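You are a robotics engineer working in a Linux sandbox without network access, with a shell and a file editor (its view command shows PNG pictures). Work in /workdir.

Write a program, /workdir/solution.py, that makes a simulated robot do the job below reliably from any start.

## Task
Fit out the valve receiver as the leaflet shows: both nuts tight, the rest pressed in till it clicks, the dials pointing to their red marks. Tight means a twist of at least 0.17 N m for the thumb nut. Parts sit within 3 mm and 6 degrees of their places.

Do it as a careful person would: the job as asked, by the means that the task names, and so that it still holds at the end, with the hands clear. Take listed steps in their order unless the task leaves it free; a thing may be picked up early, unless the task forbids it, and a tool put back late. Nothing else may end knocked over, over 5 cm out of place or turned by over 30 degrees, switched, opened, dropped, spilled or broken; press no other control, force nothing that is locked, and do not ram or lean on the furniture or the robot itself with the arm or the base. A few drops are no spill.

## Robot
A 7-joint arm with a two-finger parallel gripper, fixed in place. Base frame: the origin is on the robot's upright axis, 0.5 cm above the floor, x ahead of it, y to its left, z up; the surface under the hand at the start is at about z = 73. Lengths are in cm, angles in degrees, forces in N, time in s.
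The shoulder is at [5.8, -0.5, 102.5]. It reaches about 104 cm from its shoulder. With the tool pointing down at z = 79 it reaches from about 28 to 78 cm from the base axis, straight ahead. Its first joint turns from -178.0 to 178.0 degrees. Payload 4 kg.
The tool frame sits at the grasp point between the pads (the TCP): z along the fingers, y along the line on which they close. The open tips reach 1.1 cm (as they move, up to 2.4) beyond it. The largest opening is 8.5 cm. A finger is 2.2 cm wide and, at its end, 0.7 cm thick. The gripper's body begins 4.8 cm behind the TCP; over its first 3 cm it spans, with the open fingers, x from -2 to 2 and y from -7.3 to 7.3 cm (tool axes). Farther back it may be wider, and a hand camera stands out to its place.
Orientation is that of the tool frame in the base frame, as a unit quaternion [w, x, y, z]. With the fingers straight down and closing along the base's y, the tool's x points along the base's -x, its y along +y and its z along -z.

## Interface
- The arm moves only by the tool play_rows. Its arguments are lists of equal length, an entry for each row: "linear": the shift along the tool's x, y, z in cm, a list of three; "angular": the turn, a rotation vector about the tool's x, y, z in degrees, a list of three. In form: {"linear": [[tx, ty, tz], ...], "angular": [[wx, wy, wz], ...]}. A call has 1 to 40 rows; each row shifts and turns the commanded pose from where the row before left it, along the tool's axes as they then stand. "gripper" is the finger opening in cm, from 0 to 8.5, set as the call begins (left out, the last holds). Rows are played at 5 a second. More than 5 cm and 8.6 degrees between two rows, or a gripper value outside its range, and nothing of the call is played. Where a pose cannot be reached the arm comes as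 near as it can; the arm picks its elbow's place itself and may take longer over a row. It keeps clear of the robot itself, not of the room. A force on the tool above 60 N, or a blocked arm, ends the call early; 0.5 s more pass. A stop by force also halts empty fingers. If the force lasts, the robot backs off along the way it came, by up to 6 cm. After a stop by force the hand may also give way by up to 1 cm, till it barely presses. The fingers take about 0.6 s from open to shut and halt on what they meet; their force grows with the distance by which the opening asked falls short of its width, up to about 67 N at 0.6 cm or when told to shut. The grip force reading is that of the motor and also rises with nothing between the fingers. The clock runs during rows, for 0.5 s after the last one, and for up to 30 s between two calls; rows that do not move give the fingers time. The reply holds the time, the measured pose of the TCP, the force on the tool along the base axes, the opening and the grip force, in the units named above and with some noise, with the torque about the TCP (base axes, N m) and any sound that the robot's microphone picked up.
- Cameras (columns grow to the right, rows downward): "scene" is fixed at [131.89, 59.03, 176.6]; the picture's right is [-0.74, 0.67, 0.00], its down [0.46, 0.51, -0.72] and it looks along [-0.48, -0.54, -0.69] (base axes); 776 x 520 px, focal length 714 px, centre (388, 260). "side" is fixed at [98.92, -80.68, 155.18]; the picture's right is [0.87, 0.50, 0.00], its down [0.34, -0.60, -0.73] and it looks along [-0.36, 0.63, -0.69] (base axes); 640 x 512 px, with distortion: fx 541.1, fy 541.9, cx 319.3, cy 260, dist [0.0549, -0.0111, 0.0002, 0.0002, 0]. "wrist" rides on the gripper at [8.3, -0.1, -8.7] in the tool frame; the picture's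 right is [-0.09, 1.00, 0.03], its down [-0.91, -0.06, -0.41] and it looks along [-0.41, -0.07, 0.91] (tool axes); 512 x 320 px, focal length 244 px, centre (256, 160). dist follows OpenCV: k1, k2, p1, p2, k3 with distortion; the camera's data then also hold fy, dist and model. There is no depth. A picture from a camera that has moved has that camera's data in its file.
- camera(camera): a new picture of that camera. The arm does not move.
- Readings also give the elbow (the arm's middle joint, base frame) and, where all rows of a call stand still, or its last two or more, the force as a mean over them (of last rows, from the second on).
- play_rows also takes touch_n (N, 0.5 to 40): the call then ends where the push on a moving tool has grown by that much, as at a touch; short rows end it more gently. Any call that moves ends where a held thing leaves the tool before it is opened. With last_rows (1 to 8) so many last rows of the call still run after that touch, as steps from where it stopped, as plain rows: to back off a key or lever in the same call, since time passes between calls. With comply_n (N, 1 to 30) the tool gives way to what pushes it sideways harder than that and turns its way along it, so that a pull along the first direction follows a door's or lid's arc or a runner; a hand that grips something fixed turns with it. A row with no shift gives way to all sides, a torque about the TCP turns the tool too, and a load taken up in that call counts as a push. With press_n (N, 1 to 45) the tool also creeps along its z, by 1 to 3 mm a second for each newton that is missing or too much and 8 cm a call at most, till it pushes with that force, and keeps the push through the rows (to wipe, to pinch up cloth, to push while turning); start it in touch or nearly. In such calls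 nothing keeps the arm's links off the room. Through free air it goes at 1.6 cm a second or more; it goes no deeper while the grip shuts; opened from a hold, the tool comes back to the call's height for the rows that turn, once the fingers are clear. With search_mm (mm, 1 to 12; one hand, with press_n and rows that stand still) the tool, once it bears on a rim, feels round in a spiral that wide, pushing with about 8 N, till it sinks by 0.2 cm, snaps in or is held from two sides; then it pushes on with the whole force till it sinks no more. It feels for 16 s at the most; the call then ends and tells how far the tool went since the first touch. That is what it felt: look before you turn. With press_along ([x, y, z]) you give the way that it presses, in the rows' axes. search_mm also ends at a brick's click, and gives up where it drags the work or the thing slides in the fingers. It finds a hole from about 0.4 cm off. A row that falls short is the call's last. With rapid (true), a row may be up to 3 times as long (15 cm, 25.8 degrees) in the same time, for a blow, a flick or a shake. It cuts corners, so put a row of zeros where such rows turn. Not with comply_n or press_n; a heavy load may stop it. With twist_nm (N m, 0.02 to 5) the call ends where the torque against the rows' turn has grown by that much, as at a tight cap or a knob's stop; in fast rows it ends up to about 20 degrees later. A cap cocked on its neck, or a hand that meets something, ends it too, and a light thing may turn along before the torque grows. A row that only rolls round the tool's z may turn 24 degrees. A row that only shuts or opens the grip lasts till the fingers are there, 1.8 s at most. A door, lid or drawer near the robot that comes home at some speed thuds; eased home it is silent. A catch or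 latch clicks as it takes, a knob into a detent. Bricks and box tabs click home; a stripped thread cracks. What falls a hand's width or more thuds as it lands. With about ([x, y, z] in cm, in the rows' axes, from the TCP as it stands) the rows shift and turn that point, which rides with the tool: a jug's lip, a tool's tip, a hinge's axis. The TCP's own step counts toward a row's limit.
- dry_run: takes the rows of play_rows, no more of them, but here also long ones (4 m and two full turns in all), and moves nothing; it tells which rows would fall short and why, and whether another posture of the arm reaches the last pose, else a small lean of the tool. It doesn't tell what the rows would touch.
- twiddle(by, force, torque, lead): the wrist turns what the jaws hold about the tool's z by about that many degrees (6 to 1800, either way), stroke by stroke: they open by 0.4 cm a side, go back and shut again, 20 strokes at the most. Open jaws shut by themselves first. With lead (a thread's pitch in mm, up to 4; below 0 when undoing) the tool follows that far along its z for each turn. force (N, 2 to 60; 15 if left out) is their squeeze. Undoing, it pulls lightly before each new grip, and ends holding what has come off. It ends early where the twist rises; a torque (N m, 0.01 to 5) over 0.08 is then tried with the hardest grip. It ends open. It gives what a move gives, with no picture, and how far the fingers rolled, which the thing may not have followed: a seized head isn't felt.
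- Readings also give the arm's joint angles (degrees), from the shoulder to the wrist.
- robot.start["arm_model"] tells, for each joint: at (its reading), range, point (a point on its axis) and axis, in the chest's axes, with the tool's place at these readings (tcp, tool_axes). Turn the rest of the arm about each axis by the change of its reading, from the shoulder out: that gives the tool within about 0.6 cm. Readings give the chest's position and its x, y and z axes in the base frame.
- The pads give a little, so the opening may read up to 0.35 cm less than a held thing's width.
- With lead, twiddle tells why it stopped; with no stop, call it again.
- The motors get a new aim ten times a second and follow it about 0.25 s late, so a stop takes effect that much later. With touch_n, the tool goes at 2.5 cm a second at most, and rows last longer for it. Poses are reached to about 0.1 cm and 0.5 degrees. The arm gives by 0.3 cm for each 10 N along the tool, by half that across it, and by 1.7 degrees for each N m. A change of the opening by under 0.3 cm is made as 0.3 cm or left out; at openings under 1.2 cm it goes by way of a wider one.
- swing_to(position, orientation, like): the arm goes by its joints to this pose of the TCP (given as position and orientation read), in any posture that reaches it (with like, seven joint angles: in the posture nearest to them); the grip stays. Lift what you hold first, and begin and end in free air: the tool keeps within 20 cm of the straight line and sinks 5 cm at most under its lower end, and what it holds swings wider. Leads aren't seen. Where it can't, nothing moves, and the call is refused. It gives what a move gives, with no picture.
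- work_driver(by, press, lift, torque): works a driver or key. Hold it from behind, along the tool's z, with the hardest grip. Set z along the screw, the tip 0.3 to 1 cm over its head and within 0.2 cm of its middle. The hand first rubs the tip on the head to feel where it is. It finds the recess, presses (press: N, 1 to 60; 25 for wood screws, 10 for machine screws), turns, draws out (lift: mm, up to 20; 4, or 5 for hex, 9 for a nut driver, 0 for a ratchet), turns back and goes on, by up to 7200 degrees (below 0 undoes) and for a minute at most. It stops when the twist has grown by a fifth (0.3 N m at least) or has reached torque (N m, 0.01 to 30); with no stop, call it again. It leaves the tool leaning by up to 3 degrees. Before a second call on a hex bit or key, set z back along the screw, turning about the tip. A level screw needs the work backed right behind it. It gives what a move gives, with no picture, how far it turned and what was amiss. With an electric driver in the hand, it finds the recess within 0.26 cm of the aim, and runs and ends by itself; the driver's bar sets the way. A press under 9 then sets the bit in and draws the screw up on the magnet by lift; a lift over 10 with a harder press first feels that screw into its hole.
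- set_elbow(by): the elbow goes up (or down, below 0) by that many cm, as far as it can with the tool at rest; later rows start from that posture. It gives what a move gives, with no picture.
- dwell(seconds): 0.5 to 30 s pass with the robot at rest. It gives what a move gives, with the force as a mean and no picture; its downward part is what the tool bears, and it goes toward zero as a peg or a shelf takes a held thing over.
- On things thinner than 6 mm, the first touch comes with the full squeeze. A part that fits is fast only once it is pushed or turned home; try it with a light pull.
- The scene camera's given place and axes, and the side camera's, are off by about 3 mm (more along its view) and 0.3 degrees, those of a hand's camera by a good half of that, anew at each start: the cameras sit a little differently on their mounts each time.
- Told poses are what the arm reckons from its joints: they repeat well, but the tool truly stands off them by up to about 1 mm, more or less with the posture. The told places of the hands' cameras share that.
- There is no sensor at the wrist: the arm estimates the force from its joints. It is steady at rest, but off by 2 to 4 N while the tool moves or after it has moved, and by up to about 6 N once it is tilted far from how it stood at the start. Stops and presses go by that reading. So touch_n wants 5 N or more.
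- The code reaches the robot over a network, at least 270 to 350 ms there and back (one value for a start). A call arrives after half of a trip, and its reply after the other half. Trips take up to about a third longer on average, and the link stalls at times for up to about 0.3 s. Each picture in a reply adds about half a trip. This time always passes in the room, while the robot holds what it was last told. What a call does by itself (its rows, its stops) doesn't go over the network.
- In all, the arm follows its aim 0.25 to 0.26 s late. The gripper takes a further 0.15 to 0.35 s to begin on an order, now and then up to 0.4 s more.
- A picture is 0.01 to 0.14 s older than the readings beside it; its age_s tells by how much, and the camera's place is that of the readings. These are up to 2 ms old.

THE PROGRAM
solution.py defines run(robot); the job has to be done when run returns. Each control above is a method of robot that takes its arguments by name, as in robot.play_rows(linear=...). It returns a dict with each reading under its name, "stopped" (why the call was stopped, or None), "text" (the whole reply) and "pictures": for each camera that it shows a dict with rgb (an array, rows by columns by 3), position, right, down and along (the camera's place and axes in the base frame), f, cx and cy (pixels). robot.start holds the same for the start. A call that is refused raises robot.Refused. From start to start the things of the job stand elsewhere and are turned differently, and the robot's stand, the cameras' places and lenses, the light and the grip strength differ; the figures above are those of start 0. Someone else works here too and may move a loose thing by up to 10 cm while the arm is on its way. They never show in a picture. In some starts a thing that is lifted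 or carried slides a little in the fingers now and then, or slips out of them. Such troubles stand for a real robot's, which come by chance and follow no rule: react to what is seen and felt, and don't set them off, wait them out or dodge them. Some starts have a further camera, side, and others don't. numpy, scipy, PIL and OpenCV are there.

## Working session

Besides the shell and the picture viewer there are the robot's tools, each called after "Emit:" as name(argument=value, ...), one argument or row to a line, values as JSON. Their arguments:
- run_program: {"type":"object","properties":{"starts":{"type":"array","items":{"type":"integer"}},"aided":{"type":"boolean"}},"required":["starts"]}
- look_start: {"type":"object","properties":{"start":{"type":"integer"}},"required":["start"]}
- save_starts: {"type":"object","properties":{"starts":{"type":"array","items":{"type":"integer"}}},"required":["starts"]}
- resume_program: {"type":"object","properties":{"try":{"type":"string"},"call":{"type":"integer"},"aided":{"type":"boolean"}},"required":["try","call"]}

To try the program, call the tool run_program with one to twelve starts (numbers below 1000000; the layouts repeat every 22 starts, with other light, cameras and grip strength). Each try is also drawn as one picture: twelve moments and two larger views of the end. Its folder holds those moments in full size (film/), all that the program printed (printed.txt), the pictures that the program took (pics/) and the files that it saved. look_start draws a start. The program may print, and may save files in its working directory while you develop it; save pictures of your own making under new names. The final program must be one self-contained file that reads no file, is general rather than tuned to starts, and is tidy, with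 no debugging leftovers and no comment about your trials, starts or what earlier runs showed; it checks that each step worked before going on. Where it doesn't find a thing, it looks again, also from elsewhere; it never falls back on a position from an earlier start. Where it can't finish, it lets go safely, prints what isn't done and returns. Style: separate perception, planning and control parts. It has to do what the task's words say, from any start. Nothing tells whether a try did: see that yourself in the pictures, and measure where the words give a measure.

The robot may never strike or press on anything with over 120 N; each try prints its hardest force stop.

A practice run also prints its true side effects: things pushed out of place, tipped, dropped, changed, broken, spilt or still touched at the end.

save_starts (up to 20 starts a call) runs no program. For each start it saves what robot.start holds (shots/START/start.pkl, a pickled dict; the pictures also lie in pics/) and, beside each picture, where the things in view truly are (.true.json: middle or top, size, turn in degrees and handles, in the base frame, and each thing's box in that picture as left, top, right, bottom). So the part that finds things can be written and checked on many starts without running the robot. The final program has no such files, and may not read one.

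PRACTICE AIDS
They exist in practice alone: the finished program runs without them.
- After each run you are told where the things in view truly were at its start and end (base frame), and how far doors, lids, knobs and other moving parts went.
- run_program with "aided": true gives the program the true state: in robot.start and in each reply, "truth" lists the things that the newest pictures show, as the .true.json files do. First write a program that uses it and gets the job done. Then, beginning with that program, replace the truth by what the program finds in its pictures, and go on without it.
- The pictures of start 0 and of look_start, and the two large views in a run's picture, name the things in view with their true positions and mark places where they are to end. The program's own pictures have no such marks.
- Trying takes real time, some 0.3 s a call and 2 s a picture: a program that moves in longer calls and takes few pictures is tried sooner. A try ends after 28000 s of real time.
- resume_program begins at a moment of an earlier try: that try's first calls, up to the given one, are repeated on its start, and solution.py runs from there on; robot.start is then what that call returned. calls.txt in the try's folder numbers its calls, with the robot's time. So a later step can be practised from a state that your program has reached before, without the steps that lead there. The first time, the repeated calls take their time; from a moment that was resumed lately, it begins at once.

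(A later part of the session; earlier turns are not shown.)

View /workdir/tmp/a.png

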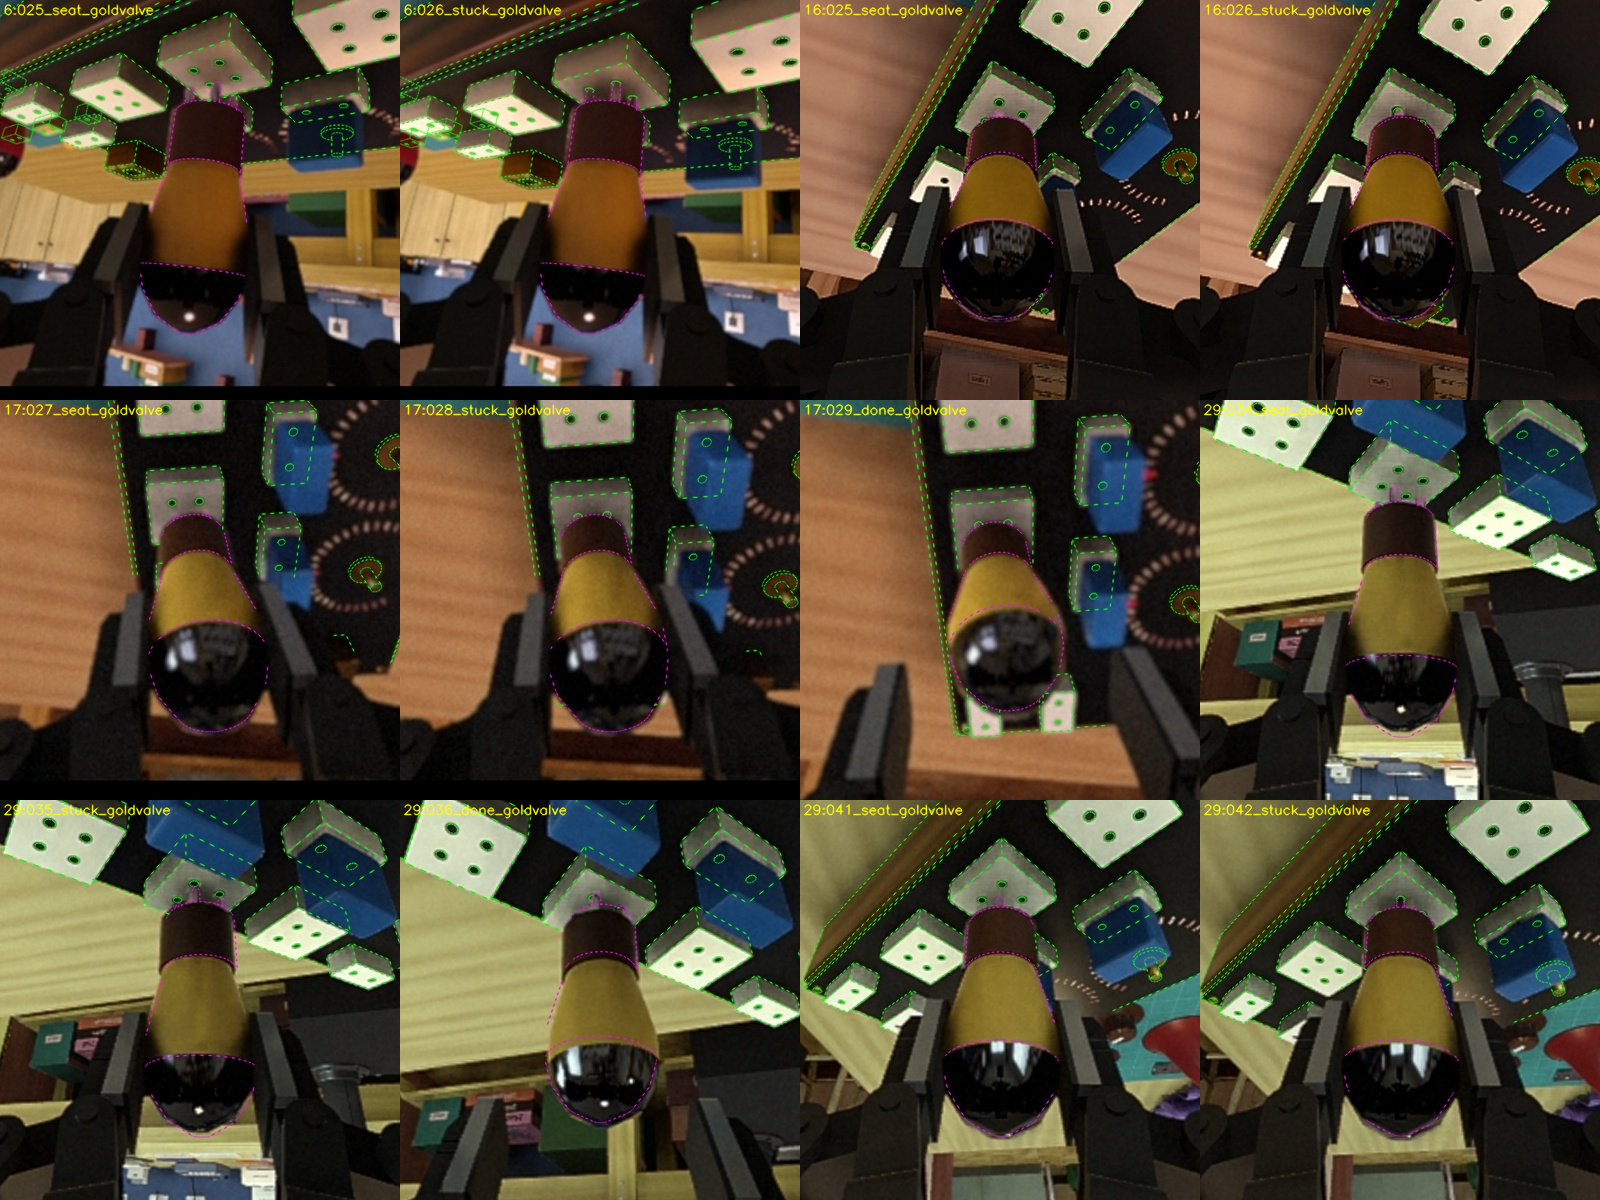

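```bash
cd /workdir && wc -l src/*.py && ls
```

```text
   296 src/10_geometry.py
   233 src/20_models.py
   323 src/30_vision.py
   521 src/40_perception.py
   169 src/50_space.py
   375 src/55_transfers.py
    17 src/58_groping.py
   213 src/60_control.py
   129 src/65_scout.py
   321 src/70_job.py
   118 src/90_dbg.py
  2715 total
dev
pics
runs
shots
solution.py
src
start0
tmp
```

```bash
cd /workdir && cat src/70_job.py
```

```text
# ======================================================================================
# Control: the job
# ======================================================================================

SNAP_FORCES = (12, 20, 30, 40, 45, 45, 55)
SILENT_FORCES = {NUT: (), TRANSFORMER: (10,)}    # for the parts that do not click
MOST_EFFORT = 21     # attempts at one part; an impasse counts as three


class Fitter:
    """Fits the parts in the leaflet's order."""

    def __init__(self, robot):
        self.hand, self.bench = Hand(robot), Bench()
        self.scout = Scout(self.hand, self.bench)

    def planner(self, part, without=()):
        return Planner(self.hand.arm, self.hand.mount.true.t, self.bench.without(without), part, self.hand.hold)

    def hover(self, stance):
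        """Brings the hand, opened if it is empty, over a stance."""
        hand = self.hand
        if hand.hold:
            above = stance.tool.shifted(Z * HOVER)
        else:
            above = backed(stance.tool, stance.back).shifted(way_out(stance.tool) * HOVER)
            hand.grip(stance.opening)
        hand.travel(self.scout.room(), above, stance.wrist_way)

    def grasp(self, part, stance):
        """Shuts the fingers on a part."""
        hand, planned = self.hand, stance.hold
        part.tried.append(stance.tool)
        self.hover(stance)
        part.pose, view = stance.part, hand.look()
        there = self.bench.confirm(part, view)
        log('hover shift', part.pose.t - stance.part.t)  #dbg
        report(self, 'hover', [view], part)  #dbg
        if not there:
            raise Trouble("it has moved")
        arrived = hand.reach_in(part.pose @ planned.pose.inverse, stance.back)
        in_hand = hand.tool.inverse @ part.pose
        if arrived:
            hand.grip(0)
        log('width', hand.opening, 'for', planned.width, 'arrived', arrived)  #dbg
        if not (arrived and 0.5 < hand.opening < planned.width + 0.6):
            hand.release(stance)
            raise Trouble("the fingers did not get hold of it")
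        hold = Hold(in_hand, planned.contact, hand.opening + 0.1, np.inf, in_hand)
        if (firm := squeezed(part, hold)) and abs(hold.width - planned.width) < 0.5:
            hold.cost, hold.expected = planned.cost, firm
        hand.part, hand.hold = part, hold

    def take(self, part, stance):
        hand = self.hand
        log('plan', 'direct' if stance.direct else 'relay', '%.1f' % stance.cost, 'lean', angle_between(stance.tool.axis, -Z).round(), stance.hold.contact, stance.opening, part.kind.name, 'back', stance.back)  #dbg
        self.grasp(part, stance)
        if not hand.feel_to(hand.tool.shifted(Z * HOVER), 0.5, 25):
            hand.release(stance)
            raise Trouble("it does not come away")
        view = hand.look()
        refit_hold(part, hand.hold, view)
        report(self, 'lifted', [view], part)  #dbg

    def lay_down(self, part, stance):
        """Leaves the held part on the ground or in a holder; it stays in the hand if it misses the holder."""
        hand = self.hand
        if not self.bench.holder_at(part.kind, stance.part):
            self.hover(stance)
            hand.feel_to(stance.tool.shifted(Z * 0.05), 0.4, 7)
            hand.release(stance)
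        elif (holder := self.line_up(part, stance)) and self.insert(part, holder):
            hand.release(stance)

    def put_away(self, taken):
        """Empties the hand: at a place that suits the next grip, else at any free one, else where the part came from."""
        hand, part = self.hand, self.hand.part
        for anyhow in (False, False, True, True):
            if hand.hold and (stance := self.planner(part).laying_down(anyhow) or anyhow and taken):
                log('laying %.1f' % stance.cost, 'anyhow' * anyhow, 'back' * (stance is taken), stance.part.t, stance.part.R[2])  #dbg
                with suppress(Trouble):
                    self.lay_down(part, stance)
                if hand.hold:
                    part.tried.append(stance.tool)
        if hand.hold:
            hand.feel_to(hand.tool.shifted(Z * (self.bench.table - hand.tool.t[2])), 0.4, 7)
            hand.release()

    def line_up(self, part, stance):
        """Brings the held part just over a seat or holder; returns the pose of that, or None if the plan no longer holds."""
        hand, bench, hold, place = self.hand, self.bench, self.hand.hold, stance.part.t
        on_base = bench.base(place).inverse @ stance.part
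        self.hover(stance)
        for height in (0.8, 0.25):
            view = hand.look()
            _, slid = refit_hold(part, hold, view)
            steady = self.scout.follow([view], place) and not slid
            report(self, 'seat', [view], part)  #dbg
            if not steady:
                return None
            seat = bench.base(place) @ on_base
            hand.move(seat.shifted(seat.axis * (part.depth + height)) @ hold.pose.inverse, 0.5, 4)
        return seat

    def insert(self, part, seat):
        """Lowers the held part into a seat, trying spot after spot if it lands beside the holes; returns whether it is in."""
        def tool_at(spot, height):
            spin = turn(Z * spot[2] / Groping.SLACK * part.kind.play)
            shift = along * spot[0] + np.cross(Z, along) * spot[1] + Z * (part.depth + height)
            return seat @ Pose(spin, shift) @ hand.hold.pose.inverse

        hand, spot, height, landings = self.hand, np.zeros(3), 0.0, []
        sight = (seat.t - hand.tool(hand.mount.true.t)) @ seat.R
        along, hand.clicked = unit(sight * [1, 1, 0]), False
        for _ in range(24 if part.kind in VALVES else 14):
            top, bottom = tool_at(spot, height), tool_at(spot, -part.depth - 0.3)
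            hand.play(rows_between(hand.tool, top, 0.12, 1) + rows_between(top, bottom, 0.12, 1), touch_n=11)
            height = seat.inverse(part.pose.t)[2] - part.depth
            log('poke', spot, 'h %.2f' % height, (seat.inverse @ part.pose).t, 'elev %.0f' % (angle_between(sight, Z) - 90))  #dbg
            if hand.clicked or height < max(landings[-2:], default=-0.2) - 0.22:
                return True
            if not landings:
                report(self, 'stuck', [hand.look()], part)  #dbg
                groping = Groping(part.kind, np.clip(0.9 * height * norm(sight[:2]) / min(sight[2], -1), -0.3, 0.3))
            lifted, spot = tool_at(spot, height + 0.3), groping.next_spot(spot, 0.97 if landings else 0.8)
            landings.append(height)
            hand.play(rows_between(hand.tool, lifted, 0.3, 2) + [STILL] + rows_between(lifted, tool_at(spot, height + 0.3), 0.3, 4))
        hand.move(hand.tool.shifted(seat.axis * HOVER))
        return False

    def press_home(self, part):
        """Presses the held part into its seat; returns whether it may be let go there.

        A part that fails to click is taken out again the first time, and then left to be pressed from above.
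        """
        hand, bench, hold = self.hand, self.bench, self.hand.hold
        if bench.parts.index(part) in FORCE_PUSH: return True  #dbg
        hand.press(Pose(bench.cabinet.R, part.pose.t), SILENT_FORCES.get(part.kind, SNAP_FORCES))
        part.presses += 1
        log('eased', bench.misfit(part).t, turn_vector(bench.misfit(part).R))  #dbg
        if hand.clicked:
            return True
        hold.expected = hold.pose @ Pose(t=Z * max(-bench.misfit(part).t[2], 0))
        view = hand.look()
        refit_hold(part, hold, view)
        bench.refit_cabinet([view], part.pose.t)
        log('noclick misfit', bench.misfit(part).t, turn_vector(bench.misfit(part).R))  #dbg
        report(self, 'noclick', [view], part)  #dbg
        return bench.is_in_seat(part) and (part.kind in SILENT_FORCES or part.presses > 1 and part.kind is not HORN)

    def seat(self, part, stance):
        """One try at getting the held part into its seat."""
        hand = self.hand
        if not (seat := self.line_up(part, stance)):
            return
        part.tried.append(stance.tool)
        if not self.insert(part, seat):
            return self.scout.check_cabinet(seat.t)
        if not self.press_home(part):
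            hand.move(hand.tool.shifted(seat.axis * HOVER), 0.5)
            raise Trouble("it did not go home")
        hand.release(stance)
        part.settle(hand.clicked)
        part.tried.clear()
        view = hand.look()
        self.bench.refit_cabinet([view], seat.t)
        report(self, 'done', [view], part)  #dbg

    def fetch(self, part):
        """Takes a loose part and seats it or, if it cannot be held well for that, lays it down elsewhere."""
        taken = self.planner(part).taking()
        if not taken:
            if part.effort > 2:
                self.make_room(part)
            raise Impasse("there is no way to take it")
        try:
            self.take(part, taken)
            for _ in range(2):
                if not (stance := self.hand.hold and self.planner(part).seating(taken)):
                    break
                log('seating %.1f' % stance.cost, 'lean', angle_between(stance.tool.axis, -Z).round())  #dbg
                self.seat(part, stance)
        finally:
            self.put_away(taken)

    def make_room(self, part):
        """Frees a part that cannot be taken: lays aside a neighbour that is in the way, or pushes the part along."""
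        neighbours = self.bench.neighbours(part, 8)
        for other in neighbours if self.planner(part, neighbours).taking() else ():
            self.scout.inspect(other)
            if taken := self.planner(other).taking(aside=True):
                try:
                    return self.take(other, taken)
                finally:
                    self.put_away(taken)
        if raking := part.pose and self.planner(part).raking():
            self.rake(*raking)
            part.pose = part.pose.shifted(raking[2])

    def rake(self, tool, wrist_way, shift):
        hand = self.hand
        log('!rake', shift)  #dbg
        hand.grip(0)
        hand.travel(self.scout.room(), tool.shifted(Z * HOVER), wrist_way)
        if hand.feel_to(tool, 0.4, 7):
            hand.feel_to(tool.shifted(shift), 0.3, 10)
        hand.move(hand.arm.raised(hand.tool, HOVER), 1.0)

    def tighten(self, nut):
        """Runs a nut down its stud, stroke by stroke, until it is tight."""
        hand, bench = self.hand, self.bench
        stance, span = self.planner(nut).stroke()
        log('stroke %.1f' % stance.cost, span, 'lean', angle_between(stance.tool.axis, -Z).round(), stance.hold.contact)  #dbg
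        if not stance:
            raise Impasse("there is no way to turn it")
        stance.opening = min(stance.opening, stance.hold.width + 0.9)
        on_cabinet = (bench.cabinet.inverse @ stance.tool).shifted(Z * 0.25)
        nut.tried.append(stance.tool)
        self.hover(stance)
        if not self.scout.follow([hand.look()], stance.part.t):
            raise Trouble("the cabinet has moved")
        try:
            if not hand.reach_in(bench.cabinet @ on_cabinet, stance.back):
                raise Trouble("the fingers did not get round it")
            nut.done = hand.screw_down(bench.cabinet @ on_cabinet, stance, span)
        finally:
            hand.release(stance)
        report(self, 'done',  #dbg
        self.scout.check_cabinet(stance.part.t)
        , nut)  #dbg

    def set_dial(self, dial):
        """Checks that a dial points to its mark, and turns it there if it does not."""
        hand, bench = self.hand, self.bench
        dial.pose = bench.seat(dial)
        views = self.scout.close_views(dial)
        _, dial.pose = bench.sharpen(dial, dial.pose, views, bench.screens(dial, dial.middle))
        error = heading(bench.misfit(dial).R[:, 0])
        log('!dial error %.1f' % error)  #dbg
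        report(self, 'dial', views, dial)  #dbg
        dial.done = abs(error) < 4
        if not dial.done and (stance := self.planner(dial).goal.best()):
            self.grasp(dial, stance)
            hand.orbit(hand.tool.inverse @ bench.seat(dial), -error, 2, twist_nm=0.5)
            hand.release(stance)

    def push_home(self, part):
        """Presses with the shut fingers on a part that is in its seat but not home."""
        hand = self.hand
        if not (stance := self.planner(part).pushing()):
            raise Impasse("there is no way to press it")
        part.tried.append(stance.tool)
        self.hover(stance)
        hand.clicked = False
        hand.feel_to(stance.tool.shifted(-0.3 * Z), 0.2, 8)
        hand.press(Pose(self.bench.cabinet.R, hand.tool(stance.hold.contact)), SILENT_FORCES.get(part.kind, SNAP_FORCES))
        log('!pushed', hand.tool.t - stance.tool.t, 'lean', angle_between(stance.tool.axis, -Z).round())  #dbg
        part.settle(hand.clicked or hand.tool.t[2] < stance.tool.t[2] + 0.15)
        hand.move(hand.tool.shifted(Z * HOVER), 1.0)

    def advance(self, part):
        """Looks how a part stands, and does the next thing that it needs."""
        if part.kind is DIAL and part.home:
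            return self.set_dial(part)
        self.scout.inspect(part)
        part.seated = self.bench.is_in_seat(part) and part.kind is not HORN
        if not part.seated:
            return self.fetch(part)
        log('!in seat', self.bench.misfit(part).t)  #dbg
        if part.kind is NUT:
            return self.tighten(part)
        if part.kind is TRANSFORMER and self.bench.misfit(part).t[2] < 0.5:
            part.done = True
        else:
            self.push_home(part)

    def attempt(self, part):
        part.effort += 1
        mark(self, part, part.effort)  #dbg
        try:
            self.advance(part)
        except Trouble as trouble:
            log('TROUBLE', trouble)  #dbg
            part.trouble = str(trouble)
            part.effort += 2 * isinstance(trouble, Impasse)
        except Exception:  #dbg
            import traceback; log('!CRASH', traceback.format_exc()); part.effort += 4  #dbg

    def work(self):
        """Does the steps in order. Within a step, a part that gives trouble waits for the others."""
        self.scout.survey()
        for n, part in enumerate(self.bench.parts): part.done = bool(ONLY) and n not in ONLY  #dbg
        parts = iter(self.bench.parts)
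        for step in [[next(parts) for _ in step] for step in STEPS]:
            while pending := [part for part in step if not part.done and part.effort < MOST_EFFORT]:
                self.attempt(min(pending, key=lambda part: part.effort // 3))

    def withdraw(self):
        """Leaves the hand empty and well above the bench."""
        hand = self.hand
        with suppress(Trouble):
            if hand.hold:
                hand.release()
            hand.move(hand.arm.raised(hand.tool, max(self.bench.table + 32 - hand.tool.t[2], 0)))


def run(robot):
    robot = Spy(robot)  #dbg
    fitter = Fitter(robot)
    try:
        fitter.work()
    except Trouble as trouble:
        print(f"Nothing is fitted: {trouble}.")
    except Capped:  #dbg
        return print('CAPPED', sum(part.done for part in fitter.bench.parts))  #dbg
    fitter.withdraw()
    for part in fitter.bench.parts:
        if not part.done:
            print(f"The {part.kind.name} is not done: {part.trouble}.")
```

```bash
cd /workdir && cat src/58_groping.py src/60_control.py src/65_scout.py
```

```text
class Groping:
    """Chooses where to try next for holes that a part has missed.

    A spot is a shift along the camera's line of sight, one across it, and a turn that counts as SLACK for the part's play.
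    """
    SLACK = 0.085
    SPOTS = np.moveaxis(np.mgrid[-20:21, -10:11, -12:13], 0, -1) * 0.025

    def __init__(self, kind, along):
        spread = 0.1, 0.04, 0.09 if kind in VALVES else 0.035 if kind.play else 0.001
        self.chances = (1 + ((self.SPOTS - X * along) / spread) ** 2 / 3).prod(-1) ** -2

    def next_spot(self, missed, sureness):
        self.chances *= 1 - sureness * np.exp(-(norm(self.SPOTS - missed) / self.SLACK) ** 6)
        return self.SPOTS.reshape(-1, 3)[gaussian_filter(self.chances, 1.3).argmax()]


# ======================================================================================
# Control: moving the hand
# ======================================================================================


class Trouble(Exception):
    """A step that did not work."""


class Impasse(Trouble):
    """A step that is unlikely to work when it is simply tried again."""


def rows_between(start, goal, step, angle):
    """The shifts and turns, in the tool's axes, of rows that lead evenly from one pose to another."""
    spin = turn_vector(start.R.T @ goal.R)
    count = int(max(norm(goal.t - start.t) / step, norm(spin) / angle)) + 1
    return [((goal.t - start.t) / count @ start.R @ R, spin / count)
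            for R in turn(np.outer(np.arange(count) / count, spin))]


STILL = (0 * Z, 0 * Z)
TIGHT = 0.2      # N m; what is asked of a nut, and a margin for the reading
THREAD = 2600    # more than the turn that runs a nut down its stud


class Hand:
    """The robot's controls, and what it last reported."""

    def __init__(self, robot):
        self.robot, self.arm = robot, Arm(robot.start)
        self.part = self.hold = None
        self.clicked = False
        self.note(robot.start)
        told = self.tool.inverse @ View(self.picture("wrist")).camera
        self.mount = Mount(told, told)

    def note(self, reply):
        """Takes in a reply; returns why the call was stopped, or an empty text."""
        self.tool = Pose(Rotation.from_quat(np.roll(reply["orientation"], -1)).as_matrix(), reply["position"])
        self.joints = np.array(reply["joint angles"])
        self.opening = reply["grip_width"]
        self.force = np.array(reply.get("mean force", reply["contact_force"]))
        self.torque = np.array(reply["torque"])
        self.listen(reply)
        if self.hold:
            part = self.part
            part.pose = self.tool @ self.hold.pose
            if self.opening < 0.5:
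                part.last_seen, part.pose = (part.last_seen + part.middle) / 2, None
                self.part = self.hold = None
                raise Trouble("it slipped out of the fingers")
            part.last_seen = part.middle
        return reply.get("stopped") or ""

    def listen(self, reply):
        self.clicked |= any(sound in str(reply.get("heard")) for sound in ("snap", "click"))

    def picture(self, camera):
        reply = self.robot.camera(camera=camera)
        self.listen(reply)
        return reply["pictures"][camera]

    def look(self):
        return View(self.picture("wrist"), self.mount, self.opening)

    def play(self, rows, **options):
        """Plays rows; returns why they were stopped, or an empty text."""
        options = {name: np.asarray(value).tolist() for name, value in options.items()}
        for begin in range(0, len(rows), 40):
            linear, angular = np.swapaxes(rows[begin:begin + 40], 0, 1).tolist()
            try:
                reply = self.robot.play_rows(linear=linear, angular=angular, **options)
            except self.robot.Refused as refusal:
                raise Trouble(f"a move was refused: {refusal}") from None
            if stopped := self.note(reply):
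                return stopped
        return ""

    def move(self, goal, step=3.0, angle=8.0, **options):
        """Moves straight to a pose. A stop for a thing that has left the fingers is no reason to stay."""
        for _ in range(3):
            stopped = self.play(rows_between(self.tool, goal, step, angle), **options)
            if "left the tool" not in stopped:
                break
        return stopped

    def feel_to(self, goal, step, force):
        """Moves to a pose unless something is in the way; returns whether it got there."""
        return not self.move(goal, step, touch_n=force) or norm(goal.t - self.tool.t) < step

    def grip(self, opening):
        self.play([STILL] * 2, gripper=np.clip(opening, 0, 8.5))

    def release(self, stance=None):
        """Opens the fingers as far as the stance allows and draws them off the part."""
        self.part = self.hold = None
        self.grip(stance.opening if stance else self.opening + 1)
        if stance and stance.back:
            self.move(backed(self.tool, stance.back), 1.0)
        self.move(self.tool.shifted(way_out(self.tool) * HOVER), 1.0)

    def reach_in(self, tool, back):
        """Brings the open fingers from above round a part; returns whether they got there."""
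        return all(self.feel_to(backed(tool, distance), 0.4, 7) for distance in sorted({back, 0}, reverse=True))

    def orbit(self, centre, angle, step, **options):
        """Turns about the z axis of a pose in the tool frame."""
        count = int(abs(angle) / step - 0.01) + 1
        return self.play([(0 * Z, centre.axis * angle / count)] * count, about=centre.t, **options)

    def twist(self, centre):
        """The torque on the tool about the z axis of a pose in the tool frame."""
        centre = self.tool @ centre
        return centre.axis @ (self.torque + np.cross(self.tool.t - centre.t, self.force) / 100)

    def wind(self, start, stance, span, step, limit):
        """Gives a nut one clockwise stroke and goes back to the start; returns the angle and the twist that the nut bore."""
        centre = stance.hold.pose
        self.grip(0)
        if abs(self.opening - stance.hold.width) > 0.5:
            raise Trouble("it is not between the fingers")
        if self.orbit(centre, -span, step, twist_nm=limit):
            self.orbit(centre, -4, 2)
        loaded = self.twist(centre)
        self.grip(stance.opening)
        borne = loaded - self.twist(centre)
        turned = wrap(heading(((self.tool @ centre).inverse @ start @ centre).R[:, 0]) - 90) + 90
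        log('NUT turned %.0f borne %.2f' % (turned, borne), (start @ centre).inverse((self.tool @ centre).t))  #dbg
        self.orbit(centre, turned, 20, rapid=True)
        if norm(self.tool.t - start.t) > 0.04:
            self.move(start)
        return turned, borne

    def screw_down(self, start, stance, span):
        """Turns a nut stroke by stroke; returns whether it came to a halt and bore the full twist three times."""
        step, limit, total, proofs = 8, 0.25, 0, 0
        for _ in range(80):
            turned, borne = self.wind(start, stance, span, step, limit)
            total += turned
            if borne > TIGHT and (turned < min(span, 30) or total > THREAD):
                step, proofs = 4, proofs + 1
            elif turned >= min(span - 2, 30):
                proofs = 0
            if borne <= TIGHT and turned < span - 2:
                limit = min(limit + 0.05, 0.5)
            if proofs == 3 or total > THREAD + 700:
                break
        return proofs == 3

    def press(self, seat, forces):
        """Pushes along a seat's axis with one force after the other until there is a click, and eases off again.

        The arm gives under the load, so it is led the other way (a shift and a turn) by as much.
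        """
        def bear(force, change):
            row = change.reshape(2, 3) / 3 @ self.tool.R
            self.play([row] * 3 + [STILL] * 3, press_n=force, press_along=-seat.axis @ self.tool.R, about=foot)

        start, unloaded, foot = self.tool, self.force, self.tool.inverse(seat.t)
        sideways = np.eye(3) - np.outer(seat.axis, seat.axis)
        give, lead = np.r_[0.008 * unit((seat.t - self.arm.shoulder) @ sideways), 0, 0, 0], np.zeros(6)
        for force in forces:
            if self.clicked or seat.inverse(self.tool(foot))[2] < -2:
                break
            if force <= 45:
                bear(force, -give * force - lead)
                lead = -give * force
                shift = self.tool(foot) - seat.t - 0.015 * (self.force - unloaded)
                give = (np.r_[shift @ sideways, turn_vector(self.tool.R @ start.R.T) @ sideways] - lead) / force
                give = np.clip(give, *np.outer([-1, 1], [0.025] * 3 + [0.12] * 3))
            else:
                self.play([(-0.008 * (force - 45) * seat.axis @ self.tool.R, 0 * Z)] * 4 + [STILL] * 3)
            log('pressed', force, seat.inverse(self.tool(foot)), turn_vector(self.tool.R @ start.R.T), self.force - unloaded, 'lead', lead)  #dbg
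        if lead.any():
            bear(3, -lead)
        log('CLICK' if self.clicked else 'NO CLICK', seat.inverse(self.tool(foot)), turn_vector(self.tool.R @ start.R.T))  #dbg

    def swing(self, joints, halvings=3):
        """Goes to a posture by the joints; in shorter legs where the robot finds no way, and at last by rows."""
        goal = self.arm.chain(joints[None])[2][0]
        try:
            stopped = self.note(self.robot.swing_to(
                position=goal.t.tolist(), like=joints.tolist(),
                orientation=np.roll(Rotation.from_matrix(goal.R).as_quat(), 1).tolist()))
        except self.robot.Refused:
            if halvings:
                self.swing((self.joints + joints) / 2, halvings - 1)
                return self.swing(joints, halvings - 1)
            log('!swing by rows')  #dbg
            stopped = self.move(goal)
        if "left the tool" in stopped and halvings:
            self.swing(joints, halvings - 1)
        elif stopped:
            raise Trouble(f"the arm was stopped on its way: {stopped}")

    def travel(self, room, goal, wrist_way):
        """Goes up as far as needed, swings over the goal and comes down to it, feeling its way."""
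        load = self.hold.pose(self.part.shape.skin(0.8)[0]) if self.hold else np.empty((0, 3))
        for _ in range(4):
            route = room.route(self.tool, self.joints, goal, wrist_way, self.opening, load)
            if route and norm(route[0].t - self.tool.t) < 0.5:
                break
            self.move(route[0] if route else self.arm.raised(self.tool, 5))
        else:
            raise Trouble("no clear way for the arm")
        for joints in room.swing_legs(self.joints, route[1]):
            self.swing(joints)
        if norm(goal.t - self.tool.t) > 0.5 and not self.feel_to(goal, 1.0, 12):
            self.move(self.arm.raised(self.tool, HOVER))
            raise Trouble("the hand was stopped on its way down")


# ======================================================================================
# Control: looking round
# ======================================================================================

SLANT = 0.7


class Scout:
    """Takes the wrist camera to where it has to look, and keeps the bench up to date."""

    def __init__(self, hand, bench):
        self.hand, self.bench = hand, bench

    def room(self):
        return Room(self.hand.arm, self.bench, self.hand.part)

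    def aim(self, room, point, distance, others=(), sides=(Z,)):
        """Points the camera at a place, as far as the arm gets."""
        hand = self.hand
        if viewpoint := room.viewpoint(hand.mount.true, point, distance, hand.joints, others, sides):
            with suppress(Trouble):
                hand.travel(room, *viewpoint)
                if not hand.hold and hand.opening < 1.5:
                    hand.grip(8.5)
                return  #dbg
        log('!aim failed', bool(viewpoint))  #dbg

    def look_at(self, room, point, distance, others=(), sides=(Z,)):
        self.aim(room, point, distance, others, sides)
        return self.hand.look()

    def look_round(self, point, distance):
        """Two views of a point from different sides."""
        room = self.room()
        view = self.look_at(room, point, distance)
        return [view, self.look_at(room, point, distance, [view])]

    def sweep(self, slant):
        """Views all over the table: from straight above, or slanting in toward the cabinet."""
        bench, room, views = self.bench, self.room(), []
        cells = [(column - 2.5, row * (-1) ** column) for column in range(6) for row in (-1, 0, 1)]
        points = [bench.board((15 + 5 * slant) * (X * x + Y * y)) for x, y in cells if slant or abs(x) > 1 or y < 1]
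        for point in min(points, points[::-1], key=lambda order: norm(order[0] - self.hand.tool.t)):
            outward = unit((point - bench.cabinet.t) * [1, 1, 0])
            views.append(self.look_at(room, point, 27, sides=[unit(Z + slant * outward)]))
        return views

    def survey(self):
        """Finds the board, the leaflet, the cabinet and as many of the parts as it can."""
        hand, bench, room = self.hand, self.bench, self.room()
        rough = spot_board([View(hand.picture("scene"))]) or spot_board(
            [self.look_at(room, level(angle) * 55 + Z * NOMINAL_TABLE, 48) for angle in range(-75, 76, 30)])
        for across in (0, -10, 10) if rough else ():
            pictures = []
            for along in range(-40, 41, 16):
                self.aim(room, rough(X * along + Y * across), 40)
                pictures.append(hand.picture("wrist"))
            hand.mount = calibrate_mount(hand.mount.told, pictures, hand.opening)
            if bench.find_fixtures([View(picture, hand.mount, hand.opening) for picture in pictures]):
                break
        else:
            raise Impasse("the board and the cabinet were not found")
        for slant in (0, SLANT):
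            if bench.lost:
                views = self.sweep(slant)
                bench.find_parts(bench.lost, views, bench.board.t, (58, 34))
                report(self, 'survey', views)  #dbg
        bench.headroom = 0

    def follow(self, views, near):
        """Measures the board and the cabinet near a point; False if that was not there and had to be looked for."""
        bench = self.bench
        if not bench.over_cabinet(near):
            bench.refit_board(views, near)
        if bench.refit_cabinet(views, near):
            return True
        log('!cabinet lost')  #dbg
        report(self, 'lost', views)  #dbg
        if not any(bench.find_cabinet(self.look_round(bench.cabinet.t, distance)) for distance in (34, 45)):
            raise Trouble("the cabinet is not where it was")
        return False

    def check_cabinet(self, near):
        """Measures the cabinet from two sides."""
        views = self.look_round(self.bench.cabinet.t, 28)
        self.follow(views, near)
        return views  #dbg

    def search(self, part):
        """Looks for a lost part round the place where it was last seen, then all over the table."""
        def found(views, centre, half):
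            for on_cabinet in (False, True):
                bench.find_parts(bench.lost, views, centre, half, on_cabinet)
            report(self, 'search', views, part)  #dbg
            return part.pose

        bench = self.bench
        if part.last_seen is not None:
            below = np.append(part.last_seen[:2], bench.floor(part.last_seen))
            if found(self.look_round(below, 28), below, 28):
                return
        if not any(found(self.sweep(slant), bench.board.t, (64, 40)) for slant in (0, SLANT)):
            raise Impasse("it is nowhere to be seen")

    def close_views(self, part):
        """Views of a part from close by; of a valve that lies or stands on its pins also low ones of those."""
        pose, middle, room = part.pose, part.middle, self.room()
        views = self.look_round(middle, 13 + part.shape.radius)
        if part.kind in VALVES and pose.axis[2] < 0.7:
            views.append(self.look_at(room, pose.t, 16, sides=[unit(Z - pose.axis)]))
        elif part.kind in VALVES and not self.bench.holder_at(part.kind, pose):
            for _ in range(2):
                views.append(self.look_at(room, pose.t, 16, views[2:], unit(Z + circle(3, 12))))
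        self.follow(views, middle)
        return views

    def inspect(self, part):
        """Measures a loose part from close by."""
        for _ in range(3):
            if not part.pose:
                self.search(part)
            views = self.close_views(part)
            self.bench.refit(part, views)
            report(self, 'inspect', views, part)  #dbg
            if part.pose and norm(part.middle - part.last_seen) < 3:
                return
        raise Trouble("it is not where it seemed to be")
```

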